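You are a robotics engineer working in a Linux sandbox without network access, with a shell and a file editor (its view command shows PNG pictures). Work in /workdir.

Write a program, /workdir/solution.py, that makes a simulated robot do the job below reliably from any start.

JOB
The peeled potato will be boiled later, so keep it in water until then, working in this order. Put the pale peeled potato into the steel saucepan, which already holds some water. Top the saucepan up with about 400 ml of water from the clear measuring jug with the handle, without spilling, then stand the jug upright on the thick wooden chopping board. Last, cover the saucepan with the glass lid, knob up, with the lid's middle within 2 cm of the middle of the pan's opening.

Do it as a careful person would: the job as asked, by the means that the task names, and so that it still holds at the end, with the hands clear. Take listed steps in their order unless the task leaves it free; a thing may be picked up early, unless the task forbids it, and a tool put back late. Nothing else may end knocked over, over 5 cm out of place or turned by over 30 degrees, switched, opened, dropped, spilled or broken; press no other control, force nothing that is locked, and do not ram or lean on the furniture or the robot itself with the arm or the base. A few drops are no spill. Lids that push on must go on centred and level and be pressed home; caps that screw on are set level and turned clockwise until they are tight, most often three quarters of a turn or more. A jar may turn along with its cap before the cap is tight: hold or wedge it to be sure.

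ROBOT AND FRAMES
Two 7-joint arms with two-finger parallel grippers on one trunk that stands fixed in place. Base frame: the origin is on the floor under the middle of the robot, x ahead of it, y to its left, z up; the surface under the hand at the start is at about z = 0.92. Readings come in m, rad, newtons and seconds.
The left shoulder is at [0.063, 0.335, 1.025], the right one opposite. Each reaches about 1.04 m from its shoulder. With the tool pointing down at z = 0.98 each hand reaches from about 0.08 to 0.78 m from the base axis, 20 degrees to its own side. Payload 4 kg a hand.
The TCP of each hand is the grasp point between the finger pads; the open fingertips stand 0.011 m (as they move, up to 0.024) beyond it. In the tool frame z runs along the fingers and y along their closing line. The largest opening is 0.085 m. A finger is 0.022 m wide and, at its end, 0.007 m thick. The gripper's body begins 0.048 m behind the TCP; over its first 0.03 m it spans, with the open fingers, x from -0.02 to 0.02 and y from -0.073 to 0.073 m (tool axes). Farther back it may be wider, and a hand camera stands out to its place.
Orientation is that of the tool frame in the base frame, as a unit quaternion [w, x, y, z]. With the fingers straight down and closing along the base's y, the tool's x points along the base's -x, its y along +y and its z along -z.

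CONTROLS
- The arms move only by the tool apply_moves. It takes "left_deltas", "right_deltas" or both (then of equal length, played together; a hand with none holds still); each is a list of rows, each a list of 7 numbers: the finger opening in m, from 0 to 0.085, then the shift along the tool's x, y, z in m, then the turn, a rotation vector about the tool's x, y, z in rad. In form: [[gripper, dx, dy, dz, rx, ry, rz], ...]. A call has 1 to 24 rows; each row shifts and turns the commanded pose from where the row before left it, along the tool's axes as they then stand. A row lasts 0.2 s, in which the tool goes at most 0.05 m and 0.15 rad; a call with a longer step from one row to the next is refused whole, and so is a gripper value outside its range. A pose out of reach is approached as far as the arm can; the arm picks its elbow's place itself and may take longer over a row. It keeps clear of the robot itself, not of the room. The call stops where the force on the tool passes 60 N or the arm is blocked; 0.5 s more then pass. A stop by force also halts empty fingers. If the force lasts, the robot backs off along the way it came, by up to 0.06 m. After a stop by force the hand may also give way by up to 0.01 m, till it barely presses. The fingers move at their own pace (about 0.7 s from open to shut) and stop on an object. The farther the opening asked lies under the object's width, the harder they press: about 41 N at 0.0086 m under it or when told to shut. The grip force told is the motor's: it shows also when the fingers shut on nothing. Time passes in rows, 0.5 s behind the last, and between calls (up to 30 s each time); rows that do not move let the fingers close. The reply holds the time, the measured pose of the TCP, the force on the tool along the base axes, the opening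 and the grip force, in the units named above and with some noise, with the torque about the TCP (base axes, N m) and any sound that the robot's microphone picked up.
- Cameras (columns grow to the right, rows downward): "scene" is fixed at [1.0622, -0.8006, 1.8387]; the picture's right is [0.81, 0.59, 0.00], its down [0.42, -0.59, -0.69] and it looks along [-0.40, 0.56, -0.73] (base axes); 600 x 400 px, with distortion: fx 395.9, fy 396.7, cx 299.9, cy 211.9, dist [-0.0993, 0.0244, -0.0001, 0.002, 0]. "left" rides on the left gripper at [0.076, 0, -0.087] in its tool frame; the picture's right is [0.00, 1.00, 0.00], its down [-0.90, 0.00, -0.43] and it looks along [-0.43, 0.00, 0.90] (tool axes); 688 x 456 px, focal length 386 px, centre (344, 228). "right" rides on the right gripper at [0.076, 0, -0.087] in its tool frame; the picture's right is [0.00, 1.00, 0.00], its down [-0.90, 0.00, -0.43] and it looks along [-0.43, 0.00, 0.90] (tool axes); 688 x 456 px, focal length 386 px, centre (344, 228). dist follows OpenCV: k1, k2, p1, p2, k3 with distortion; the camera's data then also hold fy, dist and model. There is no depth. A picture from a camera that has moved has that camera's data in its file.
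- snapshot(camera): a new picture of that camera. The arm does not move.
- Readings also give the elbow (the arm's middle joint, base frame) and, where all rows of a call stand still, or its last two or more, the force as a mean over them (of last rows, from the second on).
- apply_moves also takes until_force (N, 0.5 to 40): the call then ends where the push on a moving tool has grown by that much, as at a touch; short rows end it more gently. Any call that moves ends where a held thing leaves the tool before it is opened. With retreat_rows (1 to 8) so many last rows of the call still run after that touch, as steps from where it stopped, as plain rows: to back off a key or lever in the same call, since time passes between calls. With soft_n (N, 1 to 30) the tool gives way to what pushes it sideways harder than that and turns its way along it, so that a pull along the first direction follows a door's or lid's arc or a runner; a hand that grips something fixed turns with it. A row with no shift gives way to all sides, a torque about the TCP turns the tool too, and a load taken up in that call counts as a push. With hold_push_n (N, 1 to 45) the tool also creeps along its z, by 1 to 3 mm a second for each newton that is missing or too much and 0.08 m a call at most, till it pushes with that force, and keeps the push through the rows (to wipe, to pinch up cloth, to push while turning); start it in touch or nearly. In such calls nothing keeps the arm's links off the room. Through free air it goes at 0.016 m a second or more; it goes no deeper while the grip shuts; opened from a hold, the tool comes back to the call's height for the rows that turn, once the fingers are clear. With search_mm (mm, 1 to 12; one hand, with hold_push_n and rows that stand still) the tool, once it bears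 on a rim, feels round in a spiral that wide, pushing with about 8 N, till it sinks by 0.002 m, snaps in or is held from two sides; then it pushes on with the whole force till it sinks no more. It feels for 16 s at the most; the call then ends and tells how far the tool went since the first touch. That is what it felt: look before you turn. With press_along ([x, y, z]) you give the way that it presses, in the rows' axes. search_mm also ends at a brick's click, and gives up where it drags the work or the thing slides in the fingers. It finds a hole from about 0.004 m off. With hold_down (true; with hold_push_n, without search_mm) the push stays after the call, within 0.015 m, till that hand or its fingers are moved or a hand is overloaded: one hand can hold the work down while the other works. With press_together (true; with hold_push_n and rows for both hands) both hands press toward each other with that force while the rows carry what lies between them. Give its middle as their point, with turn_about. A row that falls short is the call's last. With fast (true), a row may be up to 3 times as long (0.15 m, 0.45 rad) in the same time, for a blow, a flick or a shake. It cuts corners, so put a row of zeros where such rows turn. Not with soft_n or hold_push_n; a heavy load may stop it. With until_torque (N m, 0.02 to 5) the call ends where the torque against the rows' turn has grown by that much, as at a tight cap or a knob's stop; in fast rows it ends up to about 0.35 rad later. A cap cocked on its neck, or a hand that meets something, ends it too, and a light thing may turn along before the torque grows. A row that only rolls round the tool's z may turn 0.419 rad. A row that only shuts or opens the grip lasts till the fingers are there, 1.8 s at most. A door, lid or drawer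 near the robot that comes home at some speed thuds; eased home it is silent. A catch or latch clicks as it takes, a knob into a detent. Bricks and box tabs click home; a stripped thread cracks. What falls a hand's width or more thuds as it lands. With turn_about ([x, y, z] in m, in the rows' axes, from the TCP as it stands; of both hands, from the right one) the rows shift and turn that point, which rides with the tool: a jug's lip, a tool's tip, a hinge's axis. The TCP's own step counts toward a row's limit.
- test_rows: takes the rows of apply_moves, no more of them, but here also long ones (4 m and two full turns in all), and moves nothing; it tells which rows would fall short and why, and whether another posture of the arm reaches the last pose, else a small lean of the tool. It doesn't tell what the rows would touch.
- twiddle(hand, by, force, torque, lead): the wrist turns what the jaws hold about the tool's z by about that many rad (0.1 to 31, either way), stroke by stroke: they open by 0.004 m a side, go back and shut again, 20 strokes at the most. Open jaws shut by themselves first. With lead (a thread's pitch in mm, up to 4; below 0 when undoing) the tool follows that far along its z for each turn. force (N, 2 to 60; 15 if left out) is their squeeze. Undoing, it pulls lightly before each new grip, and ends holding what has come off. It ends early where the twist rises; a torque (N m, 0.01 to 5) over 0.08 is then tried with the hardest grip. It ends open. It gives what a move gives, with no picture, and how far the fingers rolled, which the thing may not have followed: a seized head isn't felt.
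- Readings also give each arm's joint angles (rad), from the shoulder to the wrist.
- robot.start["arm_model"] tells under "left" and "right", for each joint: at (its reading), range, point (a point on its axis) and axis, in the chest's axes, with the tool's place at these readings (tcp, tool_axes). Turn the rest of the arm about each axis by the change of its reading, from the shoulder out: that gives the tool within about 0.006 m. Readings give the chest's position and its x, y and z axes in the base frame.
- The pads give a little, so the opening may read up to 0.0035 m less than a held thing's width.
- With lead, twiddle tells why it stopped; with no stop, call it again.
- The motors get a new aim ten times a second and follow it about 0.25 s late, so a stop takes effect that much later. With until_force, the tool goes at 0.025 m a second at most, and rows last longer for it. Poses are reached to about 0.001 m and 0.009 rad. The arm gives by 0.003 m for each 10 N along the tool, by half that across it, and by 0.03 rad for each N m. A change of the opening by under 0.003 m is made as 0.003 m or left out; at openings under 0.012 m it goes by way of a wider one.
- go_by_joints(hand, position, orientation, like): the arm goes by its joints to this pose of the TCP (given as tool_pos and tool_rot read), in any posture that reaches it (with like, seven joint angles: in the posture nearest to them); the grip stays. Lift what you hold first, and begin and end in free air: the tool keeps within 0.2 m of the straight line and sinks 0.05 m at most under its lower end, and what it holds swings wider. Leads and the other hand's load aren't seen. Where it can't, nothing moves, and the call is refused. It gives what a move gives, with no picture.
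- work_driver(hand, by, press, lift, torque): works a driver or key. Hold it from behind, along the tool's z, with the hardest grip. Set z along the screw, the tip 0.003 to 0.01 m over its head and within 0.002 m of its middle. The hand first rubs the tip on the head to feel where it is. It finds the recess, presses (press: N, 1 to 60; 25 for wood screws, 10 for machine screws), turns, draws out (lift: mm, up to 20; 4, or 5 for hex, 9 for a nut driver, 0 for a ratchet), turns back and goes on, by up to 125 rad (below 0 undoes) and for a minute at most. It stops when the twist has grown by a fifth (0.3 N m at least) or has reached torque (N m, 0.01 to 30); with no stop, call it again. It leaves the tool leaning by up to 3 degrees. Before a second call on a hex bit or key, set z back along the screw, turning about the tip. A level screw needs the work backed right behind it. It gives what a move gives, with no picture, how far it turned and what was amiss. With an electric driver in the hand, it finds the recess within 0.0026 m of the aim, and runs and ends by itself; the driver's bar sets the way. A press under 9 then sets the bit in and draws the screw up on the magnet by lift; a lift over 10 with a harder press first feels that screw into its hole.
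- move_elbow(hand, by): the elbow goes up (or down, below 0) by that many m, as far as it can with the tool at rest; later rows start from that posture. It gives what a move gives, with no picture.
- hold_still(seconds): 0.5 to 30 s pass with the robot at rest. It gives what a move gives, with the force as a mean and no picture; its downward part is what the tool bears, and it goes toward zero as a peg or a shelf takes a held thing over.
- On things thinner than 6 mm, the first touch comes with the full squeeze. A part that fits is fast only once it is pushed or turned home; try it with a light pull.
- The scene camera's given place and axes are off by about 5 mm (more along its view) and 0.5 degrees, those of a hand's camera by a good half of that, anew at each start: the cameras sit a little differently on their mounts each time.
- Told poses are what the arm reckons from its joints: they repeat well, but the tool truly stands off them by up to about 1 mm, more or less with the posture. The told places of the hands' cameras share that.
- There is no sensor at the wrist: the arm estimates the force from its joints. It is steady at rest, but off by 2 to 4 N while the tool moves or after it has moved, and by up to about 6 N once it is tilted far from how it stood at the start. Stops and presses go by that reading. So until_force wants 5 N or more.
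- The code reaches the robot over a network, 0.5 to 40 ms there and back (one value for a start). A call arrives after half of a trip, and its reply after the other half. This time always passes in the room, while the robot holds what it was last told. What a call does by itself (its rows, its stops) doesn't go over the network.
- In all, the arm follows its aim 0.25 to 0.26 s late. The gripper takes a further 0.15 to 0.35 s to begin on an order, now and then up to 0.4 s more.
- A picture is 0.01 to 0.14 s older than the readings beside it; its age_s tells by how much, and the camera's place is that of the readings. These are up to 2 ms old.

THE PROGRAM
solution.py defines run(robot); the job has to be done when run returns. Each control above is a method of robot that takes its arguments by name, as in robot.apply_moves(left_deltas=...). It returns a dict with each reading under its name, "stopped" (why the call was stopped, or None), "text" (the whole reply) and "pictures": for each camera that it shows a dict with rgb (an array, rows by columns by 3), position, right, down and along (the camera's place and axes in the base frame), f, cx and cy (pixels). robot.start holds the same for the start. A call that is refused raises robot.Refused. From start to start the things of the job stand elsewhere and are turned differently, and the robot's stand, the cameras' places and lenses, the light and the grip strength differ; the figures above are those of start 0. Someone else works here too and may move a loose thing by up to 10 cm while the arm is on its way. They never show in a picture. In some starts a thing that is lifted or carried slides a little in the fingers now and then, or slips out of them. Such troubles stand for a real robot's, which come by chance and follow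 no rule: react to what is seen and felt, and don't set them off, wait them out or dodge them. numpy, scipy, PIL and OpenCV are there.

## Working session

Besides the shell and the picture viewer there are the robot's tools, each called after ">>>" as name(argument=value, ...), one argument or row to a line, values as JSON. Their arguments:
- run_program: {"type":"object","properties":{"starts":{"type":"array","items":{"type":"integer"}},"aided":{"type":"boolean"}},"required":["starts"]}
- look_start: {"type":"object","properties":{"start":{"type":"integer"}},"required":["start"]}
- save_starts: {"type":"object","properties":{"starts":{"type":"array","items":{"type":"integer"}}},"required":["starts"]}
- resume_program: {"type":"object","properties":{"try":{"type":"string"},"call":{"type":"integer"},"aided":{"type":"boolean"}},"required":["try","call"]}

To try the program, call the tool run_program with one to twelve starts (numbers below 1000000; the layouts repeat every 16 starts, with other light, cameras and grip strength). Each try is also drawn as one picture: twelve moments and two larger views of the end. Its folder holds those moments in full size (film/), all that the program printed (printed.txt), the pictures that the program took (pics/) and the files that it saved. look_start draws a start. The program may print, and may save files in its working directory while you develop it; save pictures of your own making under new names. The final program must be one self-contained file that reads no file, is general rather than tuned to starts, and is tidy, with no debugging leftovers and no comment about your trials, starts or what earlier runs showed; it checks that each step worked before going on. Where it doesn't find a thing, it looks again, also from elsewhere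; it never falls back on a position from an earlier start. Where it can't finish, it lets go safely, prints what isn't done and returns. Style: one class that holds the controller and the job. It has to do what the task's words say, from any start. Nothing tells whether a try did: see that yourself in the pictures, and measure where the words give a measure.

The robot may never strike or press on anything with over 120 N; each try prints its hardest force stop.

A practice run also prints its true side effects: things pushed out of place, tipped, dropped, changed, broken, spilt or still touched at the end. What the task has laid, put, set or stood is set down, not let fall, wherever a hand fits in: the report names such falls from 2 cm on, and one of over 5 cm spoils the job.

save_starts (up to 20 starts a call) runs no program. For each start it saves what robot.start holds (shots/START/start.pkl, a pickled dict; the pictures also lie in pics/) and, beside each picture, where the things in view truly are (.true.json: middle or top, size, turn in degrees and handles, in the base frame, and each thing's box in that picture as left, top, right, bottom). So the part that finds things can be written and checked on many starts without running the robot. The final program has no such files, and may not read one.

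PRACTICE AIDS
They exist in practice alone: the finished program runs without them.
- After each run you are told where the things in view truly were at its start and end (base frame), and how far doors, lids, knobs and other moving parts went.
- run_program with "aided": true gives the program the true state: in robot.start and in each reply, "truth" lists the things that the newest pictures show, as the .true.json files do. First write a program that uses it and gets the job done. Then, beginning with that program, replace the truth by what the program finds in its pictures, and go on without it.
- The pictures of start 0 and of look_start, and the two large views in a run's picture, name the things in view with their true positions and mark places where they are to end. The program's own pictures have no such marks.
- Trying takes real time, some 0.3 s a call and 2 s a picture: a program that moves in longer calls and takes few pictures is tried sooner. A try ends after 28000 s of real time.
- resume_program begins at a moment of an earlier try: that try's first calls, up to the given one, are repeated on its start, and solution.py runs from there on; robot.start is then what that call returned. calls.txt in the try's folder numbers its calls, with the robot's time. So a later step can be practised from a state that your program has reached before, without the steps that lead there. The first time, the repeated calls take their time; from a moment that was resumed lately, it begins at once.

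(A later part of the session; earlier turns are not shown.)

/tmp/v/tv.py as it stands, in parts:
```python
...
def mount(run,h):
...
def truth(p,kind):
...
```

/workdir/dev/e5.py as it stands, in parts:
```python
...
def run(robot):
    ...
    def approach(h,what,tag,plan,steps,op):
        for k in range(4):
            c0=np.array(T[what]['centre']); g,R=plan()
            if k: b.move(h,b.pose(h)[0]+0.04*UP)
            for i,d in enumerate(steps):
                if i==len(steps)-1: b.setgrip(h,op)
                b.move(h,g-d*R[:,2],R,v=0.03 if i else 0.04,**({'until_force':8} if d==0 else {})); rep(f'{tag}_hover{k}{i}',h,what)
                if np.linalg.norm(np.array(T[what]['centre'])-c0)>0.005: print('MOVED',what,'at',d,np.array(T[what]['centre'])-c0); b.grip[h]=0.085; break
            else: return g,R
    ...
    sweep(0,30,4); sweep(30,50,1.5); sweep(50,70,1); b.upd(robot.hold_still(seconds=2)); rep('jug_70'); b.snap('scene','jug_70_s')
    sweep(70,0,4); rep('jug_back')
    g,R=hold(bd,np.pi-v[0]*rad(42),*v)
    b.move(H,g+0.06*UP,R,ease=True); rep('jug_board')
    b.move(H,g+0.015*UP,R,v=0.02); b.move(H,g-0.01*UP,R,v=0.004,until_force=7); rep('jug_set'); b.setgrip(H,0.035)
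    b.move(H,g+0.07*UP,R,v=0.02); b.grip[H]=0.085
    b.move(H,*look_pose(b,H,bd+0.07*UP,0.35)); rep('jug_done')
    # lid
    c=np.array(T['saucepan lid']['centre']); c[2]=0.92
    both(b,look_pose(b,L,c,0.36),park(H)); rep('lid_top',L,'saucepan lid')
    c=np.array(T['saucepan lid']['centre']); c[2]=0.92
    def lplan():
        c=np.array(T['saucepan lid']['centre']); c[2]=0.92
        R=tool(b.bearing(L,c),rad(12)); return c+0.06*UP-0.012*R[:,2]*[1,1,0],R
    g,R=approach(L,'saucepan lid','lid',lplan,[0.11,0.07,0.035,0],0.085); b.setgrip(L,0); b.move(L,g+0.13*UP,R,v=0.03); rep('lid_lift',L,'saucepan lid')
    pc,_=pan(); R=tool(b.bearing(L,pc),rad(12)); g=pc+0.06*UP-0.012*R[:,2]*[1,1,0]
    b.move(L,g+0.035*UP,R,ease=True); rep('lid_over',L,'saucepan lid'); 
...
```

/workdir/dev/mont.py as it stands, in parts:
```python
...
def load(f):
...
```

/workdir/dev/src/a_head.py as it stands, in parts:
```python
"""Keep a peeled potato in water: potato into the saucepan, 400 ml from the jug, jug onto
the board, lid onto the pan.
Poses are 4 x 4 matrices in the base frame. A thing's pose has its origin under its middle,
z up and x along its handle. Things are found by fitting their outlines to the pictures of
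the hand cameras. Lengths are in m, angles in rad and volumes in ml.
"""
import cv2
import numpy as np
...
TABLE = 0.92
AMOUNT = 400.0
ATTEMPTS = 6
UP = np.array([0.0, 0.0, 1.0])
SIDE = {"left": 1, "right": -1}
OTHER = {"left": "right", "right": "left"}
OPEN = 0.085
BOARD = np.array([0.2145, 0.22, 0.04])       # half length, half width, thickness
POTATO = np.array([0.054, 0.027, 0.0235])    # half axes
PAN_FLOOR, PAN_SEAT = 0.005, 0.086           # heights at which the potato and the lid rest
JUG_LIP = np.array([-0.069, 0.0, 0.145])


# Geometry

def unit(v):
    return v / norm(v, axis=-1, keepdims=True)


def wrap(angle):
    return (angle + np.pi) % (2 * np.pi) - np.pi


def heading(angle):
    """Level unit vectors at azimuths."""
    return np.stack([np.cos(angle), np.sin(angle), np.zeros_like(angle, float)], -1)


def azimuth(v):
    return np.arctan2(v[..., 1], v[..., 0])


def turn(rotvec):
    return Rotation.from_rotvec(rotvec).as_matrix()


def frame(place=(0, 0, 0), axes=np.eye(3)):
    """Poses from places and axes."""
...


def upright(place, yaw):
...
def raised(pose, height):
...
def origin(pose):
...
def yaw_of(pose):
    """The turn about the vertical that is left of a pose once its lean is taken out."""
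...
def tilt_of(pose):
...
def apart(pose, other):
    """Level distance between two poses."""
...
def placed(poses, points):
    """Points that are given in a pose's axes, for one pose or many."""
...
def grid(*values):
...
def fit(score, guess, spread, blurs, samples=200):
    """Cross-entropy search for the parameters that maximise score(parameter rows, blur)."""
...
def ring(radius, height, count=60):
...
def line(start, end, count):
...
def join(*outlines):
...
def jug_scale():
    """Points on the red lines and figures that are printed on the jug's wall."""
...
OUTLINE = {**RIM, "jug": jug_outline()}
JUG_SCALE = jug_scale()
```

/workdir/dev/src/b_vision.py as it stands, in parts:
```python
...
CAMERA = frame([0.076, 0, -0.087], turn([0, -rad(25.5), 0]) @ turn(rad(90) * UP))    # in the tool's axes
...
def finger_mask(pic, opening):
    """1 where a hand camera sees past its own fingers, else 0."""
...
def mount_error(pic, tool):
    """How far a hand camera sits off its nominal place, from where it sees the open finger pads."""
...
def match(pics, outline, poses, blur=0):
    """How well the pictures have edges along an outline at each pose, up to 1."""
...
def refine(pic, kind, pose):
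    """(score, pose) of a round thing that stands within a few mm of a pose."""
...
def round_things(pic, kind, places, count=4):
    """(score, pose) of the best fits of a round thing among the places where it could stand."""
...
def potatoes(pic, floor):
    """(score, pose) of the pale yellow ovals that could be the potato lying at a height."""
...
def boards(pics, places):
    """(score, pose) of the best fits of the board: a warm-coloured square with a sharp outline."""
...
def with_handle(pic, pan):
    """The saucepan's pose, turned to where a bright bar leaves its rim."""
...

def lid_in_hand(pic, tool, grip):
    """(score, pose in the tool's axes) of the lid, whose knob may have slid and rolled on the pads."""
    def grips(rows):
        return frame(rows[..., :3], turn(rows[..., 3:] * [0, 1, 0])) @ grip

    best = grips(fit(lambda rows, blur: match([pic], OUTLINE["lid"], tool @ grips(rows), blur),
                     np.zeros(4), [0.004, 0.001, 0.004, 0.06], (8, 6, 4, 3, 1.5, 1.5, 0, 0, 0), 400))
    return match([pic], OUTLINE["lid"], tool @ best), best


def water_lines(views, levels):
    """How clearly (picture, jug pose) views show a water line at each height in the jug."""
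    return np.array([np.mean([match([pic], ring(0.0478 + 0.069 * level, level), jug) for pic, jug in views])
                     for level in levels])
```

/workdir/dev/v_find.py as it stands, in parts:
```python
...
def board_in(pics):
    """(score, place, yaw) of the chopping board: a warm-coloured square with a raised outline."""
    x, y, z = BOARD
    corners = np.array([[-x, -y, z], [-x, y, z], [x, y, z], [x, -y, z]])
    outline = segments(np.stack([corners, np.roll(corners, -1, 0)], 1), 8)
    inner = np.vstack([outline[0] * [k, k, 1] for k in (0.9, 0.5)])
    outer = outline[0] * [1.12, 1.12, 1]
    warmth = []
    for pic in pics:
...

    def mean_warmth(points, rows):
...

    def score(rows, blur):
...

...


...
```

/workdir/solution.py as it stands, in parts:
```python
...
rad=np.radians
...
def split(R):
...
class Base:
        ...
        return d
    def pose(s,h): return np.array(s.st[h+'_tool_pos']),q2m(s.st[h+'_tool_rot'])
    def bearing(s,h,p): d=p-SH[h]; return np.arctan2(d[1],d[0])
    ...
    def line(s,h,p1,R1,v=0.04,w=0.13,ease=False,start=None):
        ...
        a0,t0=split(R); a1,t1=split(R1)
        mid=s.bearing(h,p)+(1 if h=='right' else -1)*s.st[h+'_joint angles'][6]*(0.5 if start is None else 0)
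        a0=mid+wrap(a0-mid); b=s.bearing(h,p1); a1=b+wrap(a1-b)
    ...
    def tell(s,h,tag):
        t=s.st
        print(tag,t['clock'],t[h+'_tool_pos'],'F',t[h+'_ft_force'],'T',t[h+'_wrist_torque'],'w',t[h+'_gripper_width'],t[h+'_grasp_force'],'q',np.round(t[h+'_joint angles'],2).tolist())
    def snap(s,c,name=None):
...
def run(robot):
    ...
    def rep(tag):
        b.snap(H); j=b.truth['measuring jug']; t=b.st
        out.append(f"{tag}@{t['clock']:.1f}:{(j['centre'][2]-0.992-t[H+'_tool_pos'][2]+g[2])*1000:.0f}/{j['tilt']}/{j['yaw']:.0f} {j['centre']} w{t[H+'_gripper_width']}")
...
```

View /tmp/v/m.png

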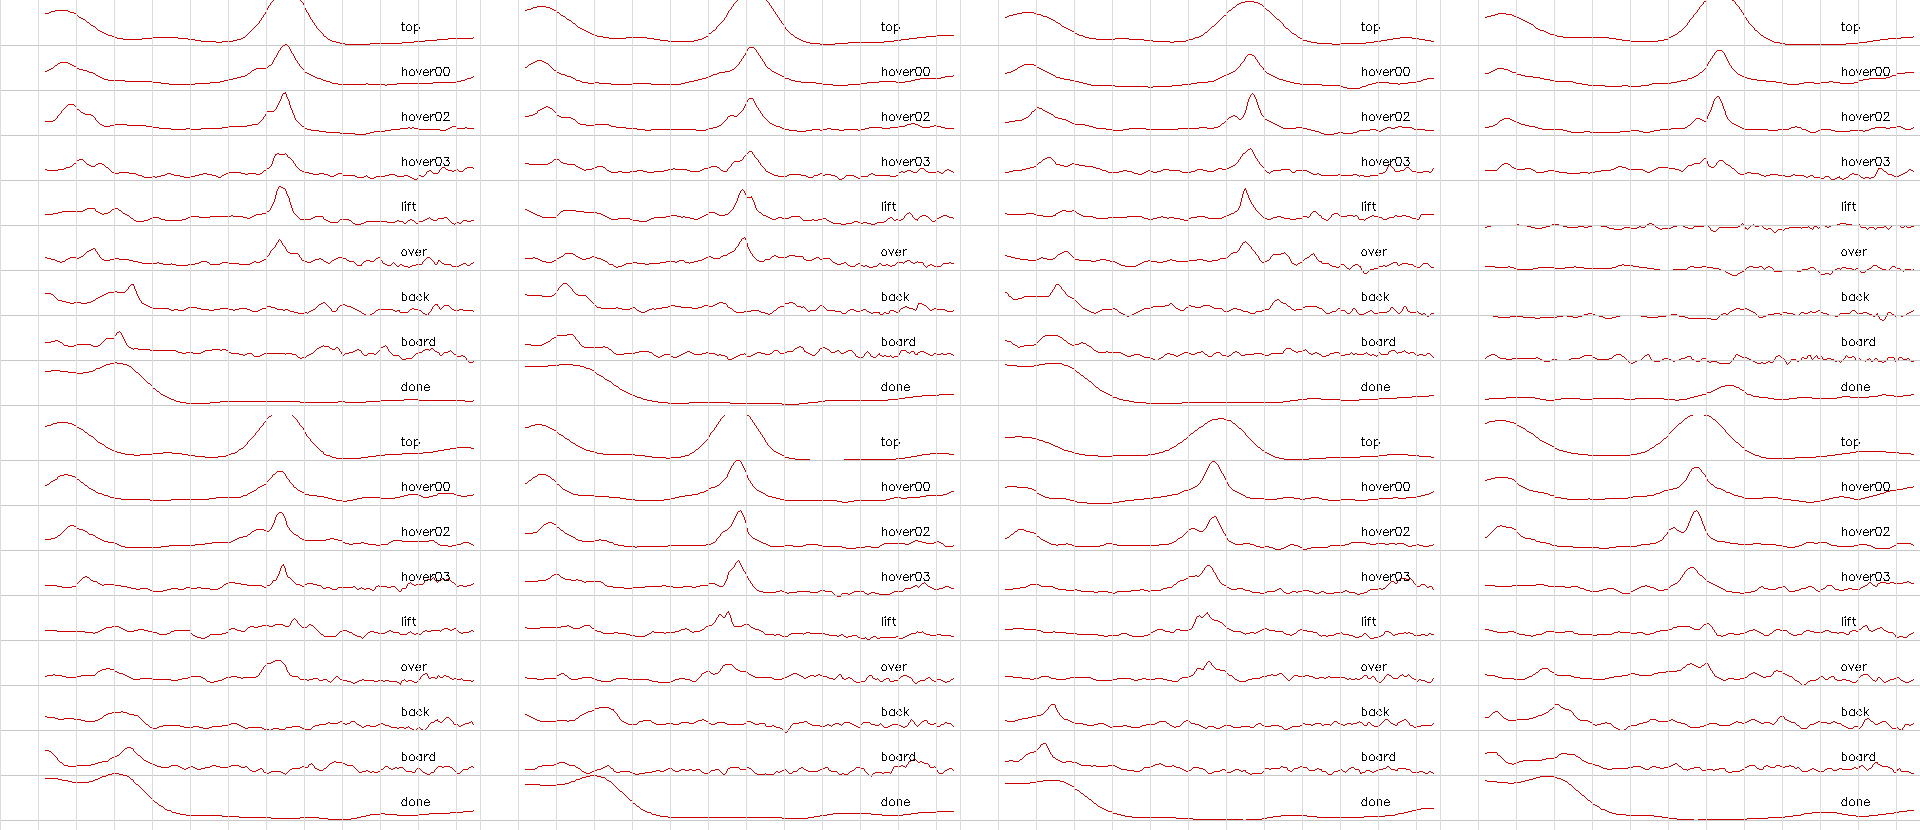

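```bash
cd /workdir/dev/src && python - <<'E'
s=open('b_vision.py').read()
a=s.index('def lid_in_hand'); 
s=s[:a]+'''def lid_in_hand(pic, tool, grip):
    """(score, pose in the tool's axes) of the lid, whose knob may have slid and rolled on the pads."""
    def grips(rows):
        return frame(rows[..., :3], turn(rows[..., 3:] @ np.eye(2, 3))) @ grip

    best = grips(fit(lambda rows, blur: match([pic], OUTLINE["lid"], tool @ grips(rows), blur), np.zeros(5),
                     [0.004, 0.001, 0.004, 0.04, 0.06], (8, 6, 4, 3, 3, 1.5, 1.5, 0, 0, 0), 600))
    return match([pic], OUTLINE["lid"], tool @ best), best


def water_in(pic, jug):
    """What a standing jug holds, from its highest clear water line."""
    levels = np.arange(0.012, 0.135, 0.0005)
    scores = np.array([match([pic], ring(0.0478 + 0.069 * level, level), jug) for level in levels])
    return np.interp(levels[np.argmax(scores * (1 + 12 * levels))], *WATER_AT_LEVEL)


'''
open('b_vision.py','w').write(s)
s=open('a_head.py').read()
s=s.replace('''JUG_LIP = np.array([-0.069, 0.0, 0.145])
''','''JUG_LIP = np.array([-0.069, 0.0, 0.145])
WATER_AT_LEVEL = ([0.0095, 0.042, 0.0712, 0.098, 0.124, 0.145], [0, 250, 500, 750, 1000, 1210])
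TILT_FOR_WATER = ([0, 40, 90, 155, 255, 355, 465, 575, 1000], rad([82, 75, 70, 65, 60, 55, 50, 45, 20]))

# Least score with which a thing counts as seen.
SEEN = {"board": 0.6, "bowl": 0.42, "saucepan": 0.5, "jug": 0.38, "lid": 0.42, "potato": 0.55}

# Heights of the looks on the way down to a grasp, openings before and after it, and widths when held.
HOVERS = {"potato": (0.12, 0.055), "jug": (0.12, 0.075), "lid": (0.11, 0.035)}
OPENINGS = {"potato": (OPEN, 0.07), "jug": (0.035, 0.035), "lid": (OPEN, 0.07)}
WIDTHS = {"potato": (0.03, 0.066), "jug": (0.0015, 0.012), "lid": (0.02, 0.05)}

# The room that things take, as rounded boxes: middle x, half length, half width, radius, height.
BULK = {"board": [(0, BOARD[0], BOARD[1], 0, BOARD[2])],
        "bowl": [(0, 0, 0, 0.098, 0.126)],
        "saucepan": [(0, 0, 0, 0.089, 0.097), (0.17, 0.075, 0, 0.012, 0.105)],
        "jug": [(0.015, 0.02, 0, 0.068, 0.145)],
        "lid": [(0, 0, 0, 0.09, 0.058)],
        "potato": [(0, 0.027, 0, 0.027, 0.055)]}

# Camera places from which the table is searched: x, y to either side, lean outward in degrees.
VANTAGES = [(0.55, 0.18, 13), (0.46, 0.27, -10), (0.55, 0.36, 22), (0.44, 0.50, -10), (0.38, 0.17, -8)]
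''')
s=s.replace('''JUG_SCALE = jug_scale()
''','''JUG_SCALE = jug_scale()

# Points of the open hand and of the things it carries that have to stay clear of the room.
HAND_HULL = np.vstack([grid([0], [-0.05, 0.05], [0.011]), grid([-0.02, 0.02], [-0.073, 0, 0.073], [-0.048]),
                       grid([0.1], [-0.03, 0.03], [-0.07])])
HULL = {"potato": grid([-0.05, 0.05], [-0.025, 0.025], [0]),
        "lid": ring(0.09, 0, 24)[0],
        "jug": np.vstack([ring(0.05 + 0.07 * z, z, 16)[0] for z in np.linspace(0, 0.14, 15)]
                         + [JUG_LIP, [0.085, 0, 0.03], [0.103, 0, 0.08], [0.103, 0, 0.13]])}
''')
open('a_head.py','w').write(s)
E
cat > c_arm.py <<'E'
# The arms

FINGERS_DOWN = frame(axes=np.diag([1.0, -1.0, -1.0]))


def shoulder(hand):
    return np.array([0.063, 0.335 * SIDE[hand], 1.025])


def bearing(hand, pose):
    return azimuth(origin(pose) - shoulder(hand))


def posture(hand, tools):
    """With the elbow up: how far within the arm's limits tool poses are, and the last joint's angle."""
    upper, fore = 0.4208, 0.3143
    wrist = origin(tools) - 0.3095 * tools[..., :3, 2] - shoulder(hand)
    way, reach = unit(wrist), norm(wrist, axis=-1)
    along = np.minimum((reach ** 2 + upper ** 2 - fore ** 2) / (2 * reach), upper)[..., None]
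    elbow = along * way + np.sqrt(upper ** 2 - along ** 2) * unit(UP - way * way[..., 2:])
    forearm = np.einsum("...i,...ij->...j", unit(wrist - elbow), tools[..., :3, :3])
    bend, roll = np.arccos(forearm[..., 2]), azimuth(forearm)
    return np.min([8 * (0.728 - reach), 2.0 - bend, 0.5 * (2.95 - np.abs(roll))], 0), roll


def ease(hand, *tools):
    """How easily the arm reaches all of some tool poses; below 0 it may not."""
    return np.minimum(np.min([posture(hand, poses)[0] for poses in tools], 0), 0.25)


def pointing(place, side, lean=0.0, toward=0.0):
    """A tool pose with the camera at an azimuth and the fingers leaning from straight down toward another."""
    return frame(place, turn(lean * np.cross(heading(toward), UP)) @ turn(side * UP)) @ FINGERS_DOWN


def viewing(place, along, top=0.0):
    """The tool pose whose camera looks along a direction from a place, the picture's top at an azimuth."""
    along = unit(along)
    right = unit(np.cross(along, heading(top)))
    return frame(place, np.column_stack([right, np.cross(along, right), along])) @ inv(CAMERA)


def backed(tool, distance):
    return tool @ frame([0, 0, -distance])


def paced(paths, speed, rate):
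    """Split paths of equal length into calls: poses one row apart that start and end gently."""
    turns = [Rotation.from_matrix(path[:, :3, :3]) for path in paths]
    shifts = np.max([norm(np.diff(origin(path), axis=0), axis=1) for path in paths], 0)
    angles = np.max([(each[:-1].inv() * each[1:]).magnitude() for each in turns], 0)
    clock = np.append(0, np.cumsum(np.maximum(shifts / speed, angles / rate) + 1e-6))
    calls = int(np.ceil(clock[-1] / 21))
    rows = np.arange(np.ceil(clock[-1] / calls) + 3) + 0.5
    ramp = np.cumsum(np.minimum(np.minimum(rows, rows[::-1]), 3))
    for call in range(calls):
        times = np.minimum((call + ramp / ramp[-1]) / calls * clock[-1], clock[-1])
        yield [frame(np.column_stack([np.interp(times, clock, x) for x in origin(path).T]),
                     Slerp(clock, each)(times).as_matrix()) for path, each in zip(paths, turns)]


def rows_through(start, poses, opening):
    steps = inv(np.concatenate([[start], poses[:-1]])) @ poses
    rotvecs = Rotation.from_matrix(steps[:, :3, :3]).as_rotvec()
    return np.column_stack([np.full(len(steps), opening), origin(steps), rotvecs]).tolist()


def grasps(hand, kind, pose):
    """Ways to take a thing, as tool poses in its own axes, and how much each is to be avoided."""
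    outward = bearing(hand, pose) - yaw_of(pose)
    options = []
    if kind == "jug":
        # The wall is pinched beside the handle, on the side from which the camera sees the scale.
        for angle in rad(np.arange(-34, -63, -2)):
            place = 0.0573 * heading(angle) + 0.114 * UP
            options.append((pointing(place, angle - np.pi / 2, rad(4), angle + np.pi), 0.2 * abs(angle + rad(40))))
    elif kind == "lid":
        for swing, lean in rad(grid([-60, -30, 0, 30, 60], [0, 12])):
            place = 0.06 * UP - 0.012 * lean * heading(outward + swing)
            options.append((pointing(place, outward + swing, lean, outward + swing), 0.05 * abs(swing) - 0.1 * lean))
    else:
        for side, lean in rad(grid([0, 180], np.arange(0, 46, 5))):
            z = pointing(UP, 0.0, lean, outward)[:3, 2]
            y = unit(np.cross(z, heading(side)))
            options.append((frame((0.025 + 0.03 * abs(y[2])) * UP, np.column_stack([np.cross(y, z), y, z])), lean))
    return map(np.array, zip(*options))


E
cat > d_job.py <<'E'
class PotatoJob:
    """Controller and job. A step that goes wrong raises RuntimeError and is begun again."""

    def __init__(self, robot):
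        self.robot = robot
        self.troubles = (RuntimeError, robot.Refused)
        self.readings = dict(robot.start)
        self.opening = dict.fromkeys(SIDE, OPEN)
        self.mount = {}
        for hand in SIDE:
            pic = {**robot.start["pictures"][hand], "pose": self.tool(hand) @ CAMERA}
            self.mount[hand] = frame(mount_error(pic, self.tool(hand))) @ CAMERA
        self.known = {}             # pose of each thing where it was last seen or set down
        self.home = {}              # tool pose that puts a thing back where it was taken from
        self.hand = None            # the hand that takes things in this step
        self.load = None            # what it holds
        self.grasp = None           # the load's pose in the tool's axes as it was taken
        self.grip = None            # the same as last seen
        self.water = None           # what the jug holds
        self.water_left = None      # what it is to hold after pouring
        self.doubt = 0.0            # grows when the arm fails to reach what was planned
        self.random = np.random.default_rng(0)

    # The job

    def run(self):
        steps = [("find the things", lambda: len(self.known.keys() - {"bowl"}) == 5, self.find_all),
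                 ("put the potato into the saucepan", self.potato_is_in, self.put_potato),
                 ("pour the water and stand the jug on the board", self.jug_is_done, self.use_jug),
                 ("cover the saucepan", self.lid_is_on, self.put_lid)]
        for index, (name, is_done, act) in enumerate(steps):
            if not self.achieve(name, is_done, act):
                print("Not done:", "; ".join(step[0] for step in steps[index:]))
                break
        else:
            print("Done.")
        self.recover()

    def achieve(self, name, is_done, act):
        """Act until a look shows that the step is done."""
        for attempts_left in range(ATTEMPTS, -1, -1):
            try:
                if is_done():
                    return True
                if attempts_left:
                    act()
            except self.troubles as trouble:
                print(f"Trouble ({name}): {trouble}")
                self.recover()
        return False

    def find_all(self):
        self.survey("board", "bowl", "saucepan", "jug", "lid", "potato")

    def potato_is_in(self):
        self.locate("saucepan")
        self.locate("potato")
        return apart(self.known["potato"], self.known["saucepan"]) < 0.06

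    def put_potato(self):
        self.take("potato")
        middle = placed(self.grip, POTATO[None] * UP)[0]
        place = origin(self.known["saucepan"]) + (PAN_FLOOR + POTATO[2]) * UP
        swings = rad(np.arange(-180, 180, 15))
        tools = upright(place, yaw_of(self.tool(self.hand) @ FINGERS_DOWN) + swings) @ FINGERS_DOWN @ frame(-middle)
        rest = self.choose(tools, ease(self.hand, tools, raised(tools, 0.13)) - 0.03 * np.abs(swings))
        self.carry(rest, 0.1)
        self.confirm(OTHER[self.hand], "saucepan", 0.012)
        self.lower(rest)
        self.confirm(OTHER[self.hand], "saucepan", 0.012)
        self.release()

    def jug_is_done(self):
        self.water = water_in(self.locate("jug"), self.known["jug"])
        if self.water_left is None:
            self.water_left = max(self.water - AMOUNT, 0)
        return self.poured() and self.board_margin(origin(self.known["jug"])) > 0.05

    def poured(self):
        return self.water < self.water_left + 0.15 * AMOUNT

    def use_jug(self):
        self.survey("board", "bowl")
        if not self.poured():
            self.locate("saucepan")
            self.locate("jug")
        self.take("jug")
        if not self.poured():
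            self.pour()
        self.stand_jug()

    def pour(self):
        """Tilt the jug about its lip over the pan until it keeps only what is to be left."""
        first, last = np.interp([self.water, self.water_left], *TILT_FOR_WATER)
        ways = rad(grid(np.arange(40, 161, 10), [0, 15, 30, 45]))
        jugs = np.array([self.pouring(way, np.linspace(0, last + rad(6), 9)) for way in ways])
        way = self.choose(ways, ease("right", *(jugs @ inv(self.grip)).swapaxes(0, 1))
                          - 2 * origin(jugs)[:, 4:, 2].mean(1) - 0.02 * ways[:, 1])

        def tilt_to(tilt, rate):
            now = self.tool("right")
            tools = self.pouring(way, np.linspace(tilt_of(now @ self.grip), tilt, 20)) @ inv(self.grip)
            self.follow({"right": np.concatenate([[now], tools[1:]])}, 0.015, rate)

        self.carry(self.pouring(way, np.zeros(1))[0] @ inv(self.grip), 0.1)
        self.confirm("left", "saucepan", 0.012)
        if not self.check_grip() or (origin(self.grip) - origin(self.grasp))[2] > 0.028:
            raise RuntimeError("the jug is not held well enough to pour")
        try:
            tilt_to(first - rad(10), rad(3))
            self.confirm("left", "saucepan", 0.012)
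            for tilt in np.linspace(first, last, 4):
                self.check_grip()
                tilt_to(tilt, rad(1))
            self.check_grip()
            tilt_to(last, rad(1))
            self.robot.hold_still(seconds=2.5)
        finally:
            if self.load:
                tilt_to(0.0, rad(3))
        self.check_grip()

    def pouring(self, way, tilts):
        """Poses of the jug at tilts; way is the spout's first azimuth and its swing before water flows."""
        share = np.minimum(tilts / rad(40), 1)
        spouts = way[0] + way[1] * share
        lips = origin(self.known["saucepan"]) + 0.13 * UP - (0.07 - 0.028 * share)[:, None] * heading(spouts)
        jugs = upright(lips, spouts + np.pi) @ frame(axes=turn(np.outer(tilts, [0, -1, 0]))) @ frame(-JUG_LIP)
        return raised(jugs, np.maximum(self.shortfall(placed(jugs, HULL["jug"]), 0.008, "jug") + 0.02, 0))

    def stand_jug(self):
        spots = grid(np.linspace(-0.14, 0.14, 15), np.linspace(-0.14, 0.14, 15), rad(np.arange(0, 360, 20)))
        jugs = self.known["board"] @ upright(spots * [1, 1, 0] + BOARD * UP, spots[:, 2])
        tools = jugs @ inv(self.grip)
        crowding = (np.maximum(self.shortfall(placed(jugs, HULL["jug"]), 0.03, "jug", "board"), 0)
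                    + np.maximum(0.24 - apart(jugs, self.known["saucepan"]), 0))
        travel = apart(tools, self.tool("right"))
        jug = self.choose(jugs, ease("right", tools, raised(tools, 0.04)) - 5 * crowding - 0.1 * travel)
        self.move({"left": self.stand_by("left", "board")})
        self.confirm("left", "board", 0.025)
        self.carry(jug @ inv(self.grip), 0.02)
        self.confirm("left", "board", 0.025)
        self.check_grip()
        self.carry(jug @ inv(self.grip), 0.02)
        self.lower(jug @ inv(self.grip))
        self.release()

    def lid_is_on(self):
        pic = self.locate("lid")
        lid = self.known["lid"]
        if apart(lid, self.known["saucepan"]) > 0.012:
            return False
        # A rim that shows beside the lid's own belongs to a pan that has been moved.
        rims = round_things(pic, "saucepan", self.places("saucepan", 0.12))
        return all(apart(rim, lid) < 0.012 for score, rim in rims if score > SEEN["saucepan"])

    def put_lid(self):
        self.locate("saucepan")
        self.locate("lid")
        self.take("lid")
        pan = self.known["saucepan"]
        swing = bearing(self.hand, pan) - bearing(self.hand, self.known["lid"])
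        lid = upright(origin(pan) + PAN_SEAT * UP, yaw_of(self.known["lid"]) + swing)
        self.carry(lid @ inv(self.grip), 0.1)
        self.confirm(OTHER[self.hand], "saucepan", 0.012)
        self.check_grip()
        self.carry(lid @ inv(self.grip), 0.02)
        self.lower(lid @ inv(self.grip))
        self.release()

    def recover(self):
        """Put back what is held, or else set it down where it is, and take the hands clear."""
        def put_back():
            self.carry(self.home[self.load] @ inv(self.grip), 0.03)
            self.lower(self.home[self.load] @ inv(self.grip))
            self.release()

        def let_go():
            self.move({self.hand: raised(self.tool(self.hand), -0.2)}, 0.004, guard=7)
            self.release()

        for action in (put_back, put_back, let_go):
            with suppress(*self.troubles):
                if self.load:
                    action()
        with suppress(*self.troubles):
            if self.hand and not self.load:
                self.withdraw()
                self.move({hand: self.vantage(hand, *VANTAGES[1]) for hand in SIDE})

    # Handling things

    def take(self, kind):
        """Grasp a located thing, watching it on the way down, and lift it."""
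        hand = self.hand = self.hand_for(kind)
        options, costs = grasps(hand, kind, self.known[kind])
        tools = self.known[kind] @ options
        crowding = np.maximum(self.shortfall(placed(tools, HAND_HULL), 0.008, kind) + 0.004, 0)
        reach = ease(hand, tools, backed(tools, HOVERS[kind][0]), raised(tools, 0.11))
        grasp = self.choose(options, reach - costs - 20 * crowding)
        for height in HOVERS[kind]:
            self.move({hand: backed(self.known[kind] @ grasp, height)})
            self.known[kind] = self.confirm(hand, kind, 0.012)
        self.set_opening(OPENINGS[kind][0])
        if self.move({hand: self.known[kind] @ grasp}, 0.005, guard=9):
            raise RuntimeError(f"the hand met something on its way to the {kind}")
        if kind != "jug":
            self.confirm(hand, kind, 0.02 if kind == "potato" else 0.008)
        else:
            score, grip = jug_in_hand(self.look(hand), self.tool(hand), inv(grasp))
            if score < 0.25 or norm(origin(grip @ grasp)) > 0.012:
                raise RuntimeError("the jug's wall is not between the fingers")
        self.set_opening(0.0)
        if not WIDTHS[kind][0] < self.width(hand) < WIDTHS[kind][1]:
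            self.set_opening(OPENINGS[kind][0])
            raise RuntimeError(f"the fingers did not close on the {kind}")
        self.load, self.grasp = kind, inv(self.tool(hand)) @ self.known[kind]
        self.grip = self.grasp
        if kind not in self.home or apart(self.known[kind], self.known["saucepan"]) > 0.15:
            self.home[kind] = self.known[kind]
        self.carry(self.tool(hand), 0.02, 0.01)
        self.check_grip()

    def check_grip(self):
        """See how the jug or the lid now sits in the fingers; tell whether that could be seen."""
        finder = {"jug": jug_in_hand, "lid": lid_in_hand}.get(self.load)
        if not finder:
            return False
        score, grip = finder(self.look(self.hand), self.tool(self.hand), self.grasp)
        if score > 0.28:
            self.grip = grip
        return score > 0.28

    def carry(self, goal, slack, speed=0.025):
        """Bring the load over a goal pose of the tool, passing over whatever is within slack of its way."""
        path = self.route(self.hand, goal, origin(self.grip))
        lifts = self.shortfall(placed(path @ self.grip, HULL[self.load]), slack, self.load) + 0.025
        heights = origin(path)[:, 2] + np.maximum(lifts, 0)
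        heights = np.minimum(np.maximum.accumulate(heights), np.maximum.accumulate(heights[::-1])[::-1])
        lifted = raised(path, heights - origin(path)[:, 2])
        self.follow({self.hand: np.concatenate([path[:1], lifted])}, speed, 0.1)

    def lower(self, rest):
        """Lower the load until it bears on what is under it, as it should at a pose of the tool."""
        touched = self.move({self.hand: raised(rest, -0.02)}, 0.003, guard=7)
        if not touched or (origin(self.tool(self.hand)) - origin(rest))[2] > 0.035:
            raise RuntimeError(f"the {self.load} did not come to rest where it should")

    def release(self):
        pose = self.tool(self.hand) @ self.grip
        place = origin(pose) * [1, 1, 0]
        kind, self.load = self.load, None
        self.known[kind] = upright(place + self.floor(kind, place) * UP, yaw_of(pose))
        self.set_opening(OPENINGS[kind][1])
        self.withdraw()

    def withdraw(self):
        """Draw the empty hand back until it is above all things, then open it."""
        tool = self.tool(self.hand)
        distance = min(TABLE + 0.23 - origin(tool)[2], 0.2)
        if distance > 0.005:
            self.follow({self.hand: np.array([tool, backed(tool, distance)])}, 0.02, 0.1, strict=False)
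        self.set_opening(OPEN)

    def choose(self, options, merits):
        """The best option; once plans have proved out of reach, chance has a say."""
        return options[np.argmax(merits + self.doubt * self.random.standard_normal(len(merits)))]

    # What is where

    def board_margin(self, places):
        """How far within the board's edge places are."""
        board = self.known["board"]
        return (BOARD[:2] - np.abs((places - origin(board)) @ board[:3, :2])).min(-1)

    def floor(self, kind, places):
        """Height of what a thing would rest on at places."""
        floor = np.full(places.shape[:-1], TABLE)
        if kind in HOVERS and "board" in self.known:
            floor = np.where(self.board_margin(places) > 0, TABLE + BOARD[2], floor)
        if kind in ("potato", "lid") and "saucepan" in self.known:
            on_pan = apart(frame(places), self.known["saucepan"]) < 0.075
            floor = np.where(on_pan, TABLE + (PAN_FLOOR if kind == "potato" else PAN_SEAT), floor)
        return floor

    def places(self, kind, reach):
        """Where a thing could stand: within reach of its known place or, with no reach, anywhere."""
        low, high = (origin(self.known[kind]) + way * reach for way in (-1, 1)) if reach else ([0.15, -0.8], [1.05, 0.8])
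        step = 0.02 if kind == "board" else 0.004
        places = grid(np.arange(low[0], high[0], step), np.arange(low[1], high[1], step), 0.0)
        places[:, 2] = self.floor(kind, places)
        if kind in ("bowl", "saucepan") and "board" in self.known:
            places = places[(self.board_margin(places) > 0) == (kind == "bowl")]
        return places

    def shortfall(self, points, slack, *ignored):
        """How far each set of points has to rise to be above the table and all things within slack."""
        tops = np.full(points.shape[:-1], TABLE)
        for kind in self.known.keys() - set(ignored):
            pose = self.known[kind]
            local = (points - origin(pose)) @ pose[:3, :2]
            for x, length, width, radius, height in BULK[kind]:
                gap = norm(np.maximum(np.abs(local - [x, 0]) - [length, width], 0), axis=-1) - radius
                tops = np.maximum(tops, origin(pose)[2] + height - 3 * np.maximum(gap - slack, 0))
        return (tops - points[..., 2]).max(-1)

    # Looking

    def look(self, hand):
        reply = self.robot.snapshot(camera=hand)
        self.readings.update(reply)
        pic = dict(reply["pictures"][hand])
        return {**pic, "pose": self.tool(hand) @ self.mount[hand], "clear": finger_mask(pic, self.width(hand))}

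    def spot(self, kind, pics, reach=None):
        """A thing's pose in pictures, within reach of its known place or anywhere; None if it isn't seen."""
        places, before = self.places(kind, reach), self.known.get(kind)
        if kind == "board":
            found = boards(pics, places)
        elif kind == "potato":
            found = [(score, pose) for pic in pics for floor in np.unique(places[:, 2])
                     for score, pose in potatoes(pic, floor) if self.floor(kind, origin(pose)) == floor]
        else:
            found = [item for pic in pics for item in round_things(pic, kind, places)]
            if reach:
                score, pose = refine(pics[0], kind, before)
                found.append((score + 0.1, pose))
        score, pose = max(found, key=lambda item: item[0], default=(0, None))
        if score < SEEN[kind]:
            return None
        if kind == "saucepan":
            return with_handle(min(pics, key=lambda pic: apart(pic["pose"], pose)), pose)
        if kind in ("potato", "lid") and before is not None:
            swing = wrap(2 * (yaw_of(pose) - yaw_of(before))) / 2 if kind == "potato" else 0.0
            return upright(origin(pose), yaw_of(before) + swing)
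        return pose

    def survey(self, *kinds):
        """Search the table for things from one vantage after another. The bowl need not be there."""
        pics = []
        for vantage in VANTAGES:
            self.move({hand: self.vantage(hand, *vantage) for hand in SIDE})
            pics += [self.look(hand) for hand in SIDE]
            if len(pics) < 4 and kinds != ("board", "bowl"):
                continue
            missing = []
            for kind in kinds:
                pose = self.spot(kind, pics)
                if pose is None:
                    missing.append(kind)
                else:
                    self.known[kind] = pose
            if not set(missing) - {"bowl"}:
                return
        raise RuntimeError("not seen: " + ", ".join(missing))

    def locate(self, kind):
        """Find a thing exactly, from above, with the other hand standing by; give the picture."""
        for _ in range(4):
            hand, expected = self.hand_for(kind), self.known[kind]
            self.move({hand: self.view_from_above(hand, kind), OTHER[hand]: self.stand_by(OTHER[hand], "saucepan")})
            pic = self.look(hand)
            pose = self.spot(kind, [pic], 0.14)
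            if pose is None:
                self.survey(kind)
                continue
            self.known[kind] = pose
            if apart(pose, expected) < 0.04 and hand == self.hand_for(kind):
                return pic
        raise RuntimeError(f"the {kind} can't be made out from above")

    def confirm(self, hand, kind, tolerance):
        """Check that a thing still stands at its known place; give its pose as seen."""
        pose, known = self.spot(kind, [self.look(hand)], 0.12), self.known[kind]
        turned = kind in ("potato", "jug") and pose is not None and abs(yaw_of(inv(known) @ pose)) > 0.2
        if pose is None or apart(pose, known) > tolerance or turned:
            raise RuntimeError(f"the {kind} is not seen where it was")
        return pose

    def hand_for(self, kind):
        return "left" if kind != "jug" and origin(self.known[kind])[1] > 0 else "right"

    def view_from_above(self, hand, kind):
        target, outward = origin(self.known[kind]), bearing(hand, self.known[kind])
        distance = 0.34 if kind in ("potato", "lid") else 0.42
        leans = rad(np.arange(0, 46, 5))
        rays = np.outer(np.sin(leans), heading(outward)) - np.outer(np.cos(leans), UP)
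        tools = np.array([viewing(target - distance * ray, ray, outward) for ray in rays])
        return self.choose(tools, ease(hand, tools) - 0.3 * leans)

    def stand_by(self, hand, kind):
        """A tool pose out of the other arm's way from which the camera sees a thing."""
        target = origin(self.known[kind])
        place = np.array([np.clip(target[0], 0.42, 0.54), target[1] + 0.42 * SIDE[hand], TABLE + 0.48])
        return viewing(place, unit(target - place) - 0.6 * UP)

    def vantage(self, hand, x, y, lean):
        return viewing([x, y * SIDE[hand], TABLE + 0.5], np.array([np.tan(rad(lean)), 0, -1]))

    # Moving

    def tool(self, hand):
        turned = Rotation.from_quat(np.roll(self.readings[hand + "_tool_rot"], -1))
        return frame(self.readings[hand + "_tool_pos"], turned.as_matrix())

    def width(self, hand):
        return self.readings[hand + "_gripper_width"]

    def route(self, hand, goal, pivot=np.zeros(3)):
        """Tool poses to a goal: the pivot goes straight, and the wrist winds the way it has room for."""
        start = self.tool(hand)
        swing = wrap(yaw_of(goal @ FINGERS_DOWN) - yaw_of(start @ FINGERS_DOWN))
        if abs(swing) > 0.3:
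            roll = -SIDE[hand] * self.readings[hand + "_joint angles"][6]
            expected = posture(hand, goal)[1] - roll + bearing(hand, goal) - bearing(hand, start)
            swing = expected + wrap(swing - expected)
        rest = Rotation.from_matrix(start[:3, :3].T @ turn(-swing * UP) @ goal[:3, :3]).as_rotvec()
        share = np.linspace(0, 1, 60)[:, None]
        axes = turn(share * swing * UP) @ start[:3, :3] @ turn(share * rest)
        first, last = (placed(pose, pivot[None]) for pose in (start, goal))
        return frame(first + share * (last - first), axes) @ frame(-pivot)

    def move(self, goals, speed=0.045, guard=None):
        """Take hands to tool poses; with a guard, stop at that force and tell whether it was met."""
        return self.follow({hand: self.route(hand, goal) for hand, goal in goals.items()}, speed, 0.14, guard)

    def follow(self, paths, speed, rate, guard=None, strict=True):
        """Play paths at up to speed (m) and rate (rad) a row; tell whether the guard's force was met."""
        options = {"until_force": guard} if guard else {}
        for call in paced(list(paths.values()), speed, rate):
            rows = {hand + "_deltas": rows_through(self.tool(hand), poses, self.opening[hand])
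                    for hand, poses in zip(paths, call)}
            self.readings.update(self.robot.apply_moves(**rows, **options))
            stopped = self.readings["stopped"]
            if self.load and stopped:
                self.set_opening(0.0)
            if self.load and self.width(self.hand) < WIDTHS[self.load][0]:
                kind, self.load = self.load, None
                place = origin(self.tool(self.hand) @ self.grip) * [1, 1, 0]
                self.known[kind] = frame(place + self.floor(kind, place) * UP, self.known[kind][:3, :3])
                raise RuntimeError(f"the {kind} slipped out of the fingers")
            if stopped and guard:
                return True
            if stopped:
                raise RuntimeError(stopped)
            for hand, poses in zip(paths, call):
                miss = inv(poses[-1]) @ self.tool(hand)
                if norm(origin(miss)) > 0.01 or Rotation.from_matrix(miss[:3, :3]).magnitude() > 0.08:
                    if not strict:
                        return False
                    self.doubt += 0.04
                    raise RuntimeError(f"the {hand} arm did not reach its pose")
        return False

    def set_opening(self, opening):
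        self.opening[self.hand] = opening
        self.readings.update(self.robot.apply_moves(**{self.hand + "_deltas": [[opening, 0, 0, 0, 0, 0, 0]]}))


def run(robot):
    PotatoJob(robot).run()
E
sed -i 's/^import cv2$/from contextlib import suppress\n\nimport cv2/' a_head.py
cat > e_dev.py <<'E'


# ---- development hooks ----
import pickle, time
class Dev(PotatoJob):
    def __init__(s,robot):
        s.truth={}; s.n=0; s.f=open('log.txt','w'); s.t0=time.time()
        s.note_truth(robot.start)
        super().__init__(robot)
    def note_truth(s,d):
        for t in (d.get('truth') or []):
            if isinstance(t,dict): s.truth[t['name']]=t
    def log(s,*a):
        print(f"{s.readings['clock']:6.1f}",*a,file=s.f); s.f.flush()
    def fmt(s,P): return 'None' if P is None else f"{np.round(origin(P),4).tolist()} yaw {np.degrees(yaw_of(P)):.1f} tilt {np.degrees(tilt_of(P)):.1f}"
    def tr(s,kind):
        name={'jug':'measuring jug','saucepan':'saucepan','lid':'saucepan lid','potato':'peeled potato','board':'chopping board'}.get(kind)
        t=s.truth.get(name)
        if not t: return ''
        c=np.array(t['centre'])-{'jug':0.0145,'saucepan':0.083}.get(kind,0)*heading(rad(t['yaw']))
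        return f"| true {np.round(c[:2],4).tolist()} foot {t['foot_top_z'][0]} yaw {t['yaw']} tilt {t['tilt']}"
    def look(s,hand):
        pic=super().look(hand); s.note_truth(s.readings); s.n+=1
        pickle.dump({'pic':{k:v for k,v in pic.items() if k not in('rgb','clear')},'png':cv2.imencode('.png',pic['rgb'][:,:,::-1])[1],'tool':s.tool(hand),'width':s.width(hand),'truth':dict(s.truth),'known':dict(s.known),'grasp':s.grasp,'hand':hand},open(f'p{s.n:03d}.pkl','wb'))
        return pic
    def spot(s,kind,pics,reach=None):
        global max
        scores=[]
        import builtins
        def spy(*a,**k):
            r=builtins.max(*a,**k)
            if 'default' in k: scores.append((r[0],builtins.max([0]+[sc for sc,p in a[0] if apart(p,r[1])>0.015])))
            return r
        max=spy
        try: P=super().spot(kind,pics,reach)
        finally: del max
        s.log(f'p{s.n:03d} spot',kind,reach,'score %.2f/%.2f'%scores[-1],s.fmt(P),s.tr(kind)); return P
    def check_grip(s):
        ok=super().check_grip()
        if s.load!='potato':
            d=s.grip@inv(s.grasp)
            s.log(f'p{s.n:03d} grip',s.load,ok,'score %.2f'%LAST[0],'slide',np.round(origin(d)*1000,1).tolist(),'rot',np.round(np.degrees(Rotation.from_matrix(d[:3,:3]).as_rotvec()),1).tolist(),s.fmt(s.tool(s.hand)@s.grip),s.tr(s.load),'w',s.width(s.hand))
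        return ok
    def follow(s,paths,speed,rate,guard=None,strict=True):
        try: return super().follow(paths,speed,rate,guard,strict)
        finally:
            for h,p in paths.items():
                miss=inv(p[-1])@s.tool(h)
                s.log('   move',h,np.round(origin(s.tool(h)),3).tolist(),'miss %.4f %.3f'%(norm(origin(miss)),Rotation.from_matrix(miss[:3,:3]).magnitude()),'room %.2f/%.2f'%(posture(h,p[-1])[0],posture(h,p)[0].min()),'q',np.round(s.readings[h+'_joint angles'],2).tolist(),'w',s.width(h),(s.readings['stopped'] or '')[:90])
    def jug_is_done(s):
        r=super().jug_is_done(); s.log('WATER',s.water,s.water_left,'level',np.interp(s.water,*WATER_AT_LEVEL[::-1])); print('water %.0f'%s.water,'level %.4f'%np.interp(s.water,*WATER_AT_LEVEL[::-1])); return r
    def recover(s):
        import sys; s.log('RECOVER',repr(sys.exc_info()[1])); super().recover()
    def achieve(s,name,*a):
        s.log('STEP',name,'real %.0f'%(time.time()-s.t0)); return super().achieve(name,*a)
LAST=[0]
def _spy(f):
    def g(*a):
        r=f(*a); LAST[0]=r[0]; return r
    return g
jug_in_hand=_spy(jug_in_hand); lid_in_hand=_spy(lid_in_hand)
def run(robot):
    Dev(robot).run()
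E
cat > ../build.sh <<'E'
#!/bin/bash
# build.sh [extra files...] : final parts + optional dev hooks -> solution.py
cd /workdir/dev/src; cat a_head.py b_vision.py c_arm.py d_job.py "$@" > /workdir/solution.py; python -m py_compile /workdir/solution.py && wc -l /workdir/solution.py
E
chmod +x ../build.sh; ../build.sh e_dev.py
cat > /tmp/v/t4.py <<'E'
import pickle,sys,types
exec(open('/workdir/solution.py').read().split('# ---- development')[0])
np.set_printoptions(suppress=True,linewidth=200,precision=2)
import json
for k in range(16):
    st=pickle.load(open(f'/workdir/shots/{k}/start.pkl','rb'))
    T={t['name']:t for t in json.load(open(f'/workdir/shots/{k}/pics/000_scene.true.json'))['things']}
    J=PotatoJob(types.SimpleNamespace(start=st,Refused=KeyError))
    def P(n,off,z,yaw=None):
        t=T[n]; y=rad(t['yaw']); c=np.array(t['centre'])-off*heading(y); c[2]=z; return upright(c,y if yaw is None else yaw)
    try: J.known={'jug':P('measuring jug',.0145,.92),'saucepan':P('saucepan',.083,.92),'lid':P('saucepan lid',0,.92,0.),'potato':P('peeled potato',0,.96),'board':P('chopping board',0,.92,0.)}
    except KeyError as e: print(k,'missing',e); continue
    J.known['bowl']=J.known['board']@frame([0,.01,0])
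    out=[f"{ease(h,J.stand_by(h,kind)):.2f}" for h,kind in(('left','saucepan'),('right','saucepan'),('left','board'))]
    out+=[f"{ease(J.hand_for(kind),J.view_from_above(J.hand_for(kind),kind)):.2f}" for kind in('saucepan','jug','lid','potato')]
    for kind in HOVERS:
        hand=J.hand_for(kind); o,c=grasps(hand,kind,J.known[kind]); tools=J.known[kind]@o
        crowd=np.maximum(J.shortfall(placed(tools,HAND_HULL),0.008,kind)+0.004,0); reach=ease(hand,tools,backed(tools,HOVERS[kind][0]),raised(tools,.11))
        i=np.argmax(reach-c-20*crowd); out.append(f"{kind} {hand[0]} #{i} r{reach[i]:.2f} c{crowd[i]:.3f} j7 {posture(hand,tools[i])[1]:.2f}")
        if kind=='jug': J.grip=inv(o[i])
    ways=rad(grid(np.arange(40,161,10),[0,15,30,45])); jugs=np.array([J.pouring(w,np.linspace(0,rad(78),9)) for w in ways])
    e=ease('right',*(jugs@inv(J.grip)).swapaxes(0,1)); i=np.argmax(e-2*origin(jugs)[:,4:,2].mean(1)-0.02*ways[:,1])
    out.append(f"pour {np.degrees(ways[i])} e{e[i]:.2f} lip {(placed(jugs[i],JUG_LIP[None])[::2,0,2]-1.017)*100} pan {np.degrees(yaw_of(J.known['saucepan'])):.0f}")
    print(k,' | '.join(out))
print([[round(float(ease(h,J.vantage(h,*v))),2) for h in SIDE] for v in VANTAGES])
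E
python /tmp/v/t4.py
```

```text
1017 /workdir/solution.py
0 0.25 | 0.25 | 0.25 | 0.25 | 0.25 | 0.25 | 0.25 | potato l #6 r0.25 c0.000 j7 -0.87 | jug r #3 r0.25 c0.000 j7 -2.19 | lid l #5 r0.25 c0.000 j7 0.00 | pour [100.  30.] e0.25 lip [16.5   9.02  6.21  3.79  3.3 ] pan 180
1 0.25 | 0.25 | 0.25 | 0.25 | 0.25 | 0.25 | 0.25 | potato l #4 r0.25 c0.000 j7 -0.87 | jug r #0 r0.07 c0.000 j7 -2.78 | lid l #5 r0.25 c0.000 j7 0.00 | pour [90. 45.] e0.23 lip [16.5   9.02  6.21  3.79  3.3 ] pan 180
2 0.25 | 0.25 | 0.25 | 0.25 | 0.25 | 0.25 | 0.25 | potato l #4 r0.25 c0.000 j7 -0.87 | jug r #3 r0.25 c0.000 j7 -1.24 | lid l #5 r0.25 c0.000 j7 -0.00 | pour [90. 45.] e0.25 lip [16.5   9.02  6.21  3.79  3.3 ] pan 180
3 0.04 | 0.25 | 0.25 | 0.25 | 0.25 | 0.25 | 0.25 | potato l #4 r0.22 c0.000 j7 -0.80 | jug r #3 r0.25 c0.000 j7 -1.87 | lid l #5 r0.25 c0.000 j7 -0.00 | pour [120.  30.] e0.25 lip [16.5   9.02  6.21  3.79  3.3 ] pan 84
4 -0.00 | 0.24 | 0.25 | 0.25 | 0.25 | 0.25 | 0.25 | potato l #4 r0.25 c0.000 j7 -0.87 | jug r #3 r0.25 c0.000 j7 -0.52 | lid l #5 r0.25 c0.000 j7 0.00 | pour [120.  30.] e0.25 lip [17.3   9.02  6.21  3.79  3.3 ] pan -86
5 0.25 | 0.20 | 0.25 | 0.25 | 0.25 | 0.25 | 0.25 | potato l #3 r0.25 c0.000 j7 -0.76 | jug r #3 r0.25 c0.000 j7 2.18 | lid l #5 r0.25 c0.000 j7 -0.00 | pour [90. 45.] e0.25 lip [16.5   9.02  6.21  3.79  3.3 ] pan 180
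6 0.25 | 0.23 | 0.25 | 0.25 | 0.25 | 0.25 | 0.25 | potato r #6 r0.25 c0.000 j7 -1.65 | jug r #9 r0.25 c0.000 j7 2.45 | lid l #5 r0.25 c0.000 j7 -0.00 | pour [110.  15.] e0.25 lip [16.5   9.02  6.21  3.79  3.3 ] pan 180
7 0.14 | 0.20 | 0.25 | 0.25 | 0.25 | 0.25 | 0.25 | potato l #2 r0.25 c0.000 j7 -0.81 | jug r #3 r0.25 c0.000 j7 -2.24 | lid l #5 r0.25 c0.000 j7 0.00 | pour [110.  30.] e0.25 lip [16.5   9.02  6.21  3.79  3.3 ] pan 122
8 0.25 | 0.08 | 0.25 | 0.25 | 0.25 | 0.25 | 0.25 | potato l #4 r0.22 c0.000 j7 -0.80 | jug r #3 r0.25 c0.000 j7 0.23 | lid l #5 r0.25 c0.000 j7 0.00 | pour [100.  45.] e0.25 lip [16.5   9.02  6.21  3.79  3.3 ] pan 97
9 0.25 | 0.25 | 0.25 | 0.25 | 0.25 | 0.25 | 0.25 | potato l #4 r0.22 c0.000 j7 -0.80 | jug r #3 r0.25 c0.000 j7 -2.12 | lid l #5 r0.25 c0.000 j7 0.00 | pour [100.  30.] e0.25 lip [16.5   9.02  6.21  3.79  3.3 ] pan 180
10 0.25 | 0.25 | 0.25 | 0.25 | 0.25 | 0.25 | 0.25 | potato l #4 r0.22 c0.000 j7 -0.80 | jug r #0 r0.18 c0.000 j7 -2.58 | lid l #5 r0.25 c0.000 j7 -0.00 | pour [100.  30.] e0.23 lip [16.5   9.02  6.21  3.79  3.3 ] pan 180
11 0.25 | 0.20 | 0.25 | 0.25 | 0.25 | 0.25 | 0.25 | potato l #3 r0.25 c0.000 j7 -0.76 | jug r #3 r0.25 c0.000 j7 -0.58 | lid l #5 r0.25 c0.000 j7 -0.00 | pour [90. 45.] e0.25 lip [16.5   9.02  6.21  3.79  3.3 ] pan 180
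12 0.25 | 0.20 | 0.25 | 0.25 | 0.25 | 0.25 | 0.25 | potato l #3 r0.25 c0.000 j7 -0.76 | jug r #11 r0.25 c0.000 j7 2.44 | lid l #5 r0.25 c0.000 j7 -0.00 | pour [120.  15.] e0.25 lip [16.5   9.02  6.21  3.79  3.3 ] pan 180
13 0.25 | 0.14 | 0.25 | 0.25 | 0.25 | 0.25 | 0.25 | potato l #4 r0.22 c0.000 j7 -0.80 | jug r #3 r0.25 c0.000 j7 -0.45 | lid l #5 r0.25 c0.000 j7 0.00 | pour [100.  30.] e0.25 lip [17.3   9.62  6.21  3.79  3.3 ] pan -96
14 0.25 | 0.25 | 0.25 | 0.25 | 0.25 | 0.25 | 0.25 | potato l #6 r0.25 c0.000 j7 -0.87 | jug r #3 r0.25 c0.000 j7 0.52 | lid l #5 r0.25 c0.000 j7 -0.00 | pour [100.  30.] e0.25 lip [16.5   9.02  6.21  3.79  3.3 ] pan 180
15 0.25 | 0.25 | 0.25 | 0.25 | 0.25 | 0.25 | 0.25 | potato l #4 r0.22 c0.000 j7 -0.80 | jug r #3 r0.25 c0.000 j7 2.44 | lid l #5 r0.25 c0.000 j7 -0.00 | pour [100.  30.] e0.25 lip [16.5   9.02  6.21  3.79  3.3 ] pan 180
[[0.25, 0.25], [0.13, 0.13], [0.25, 0.25], [0.09, 0.09], [0.11, 0.11]]
```

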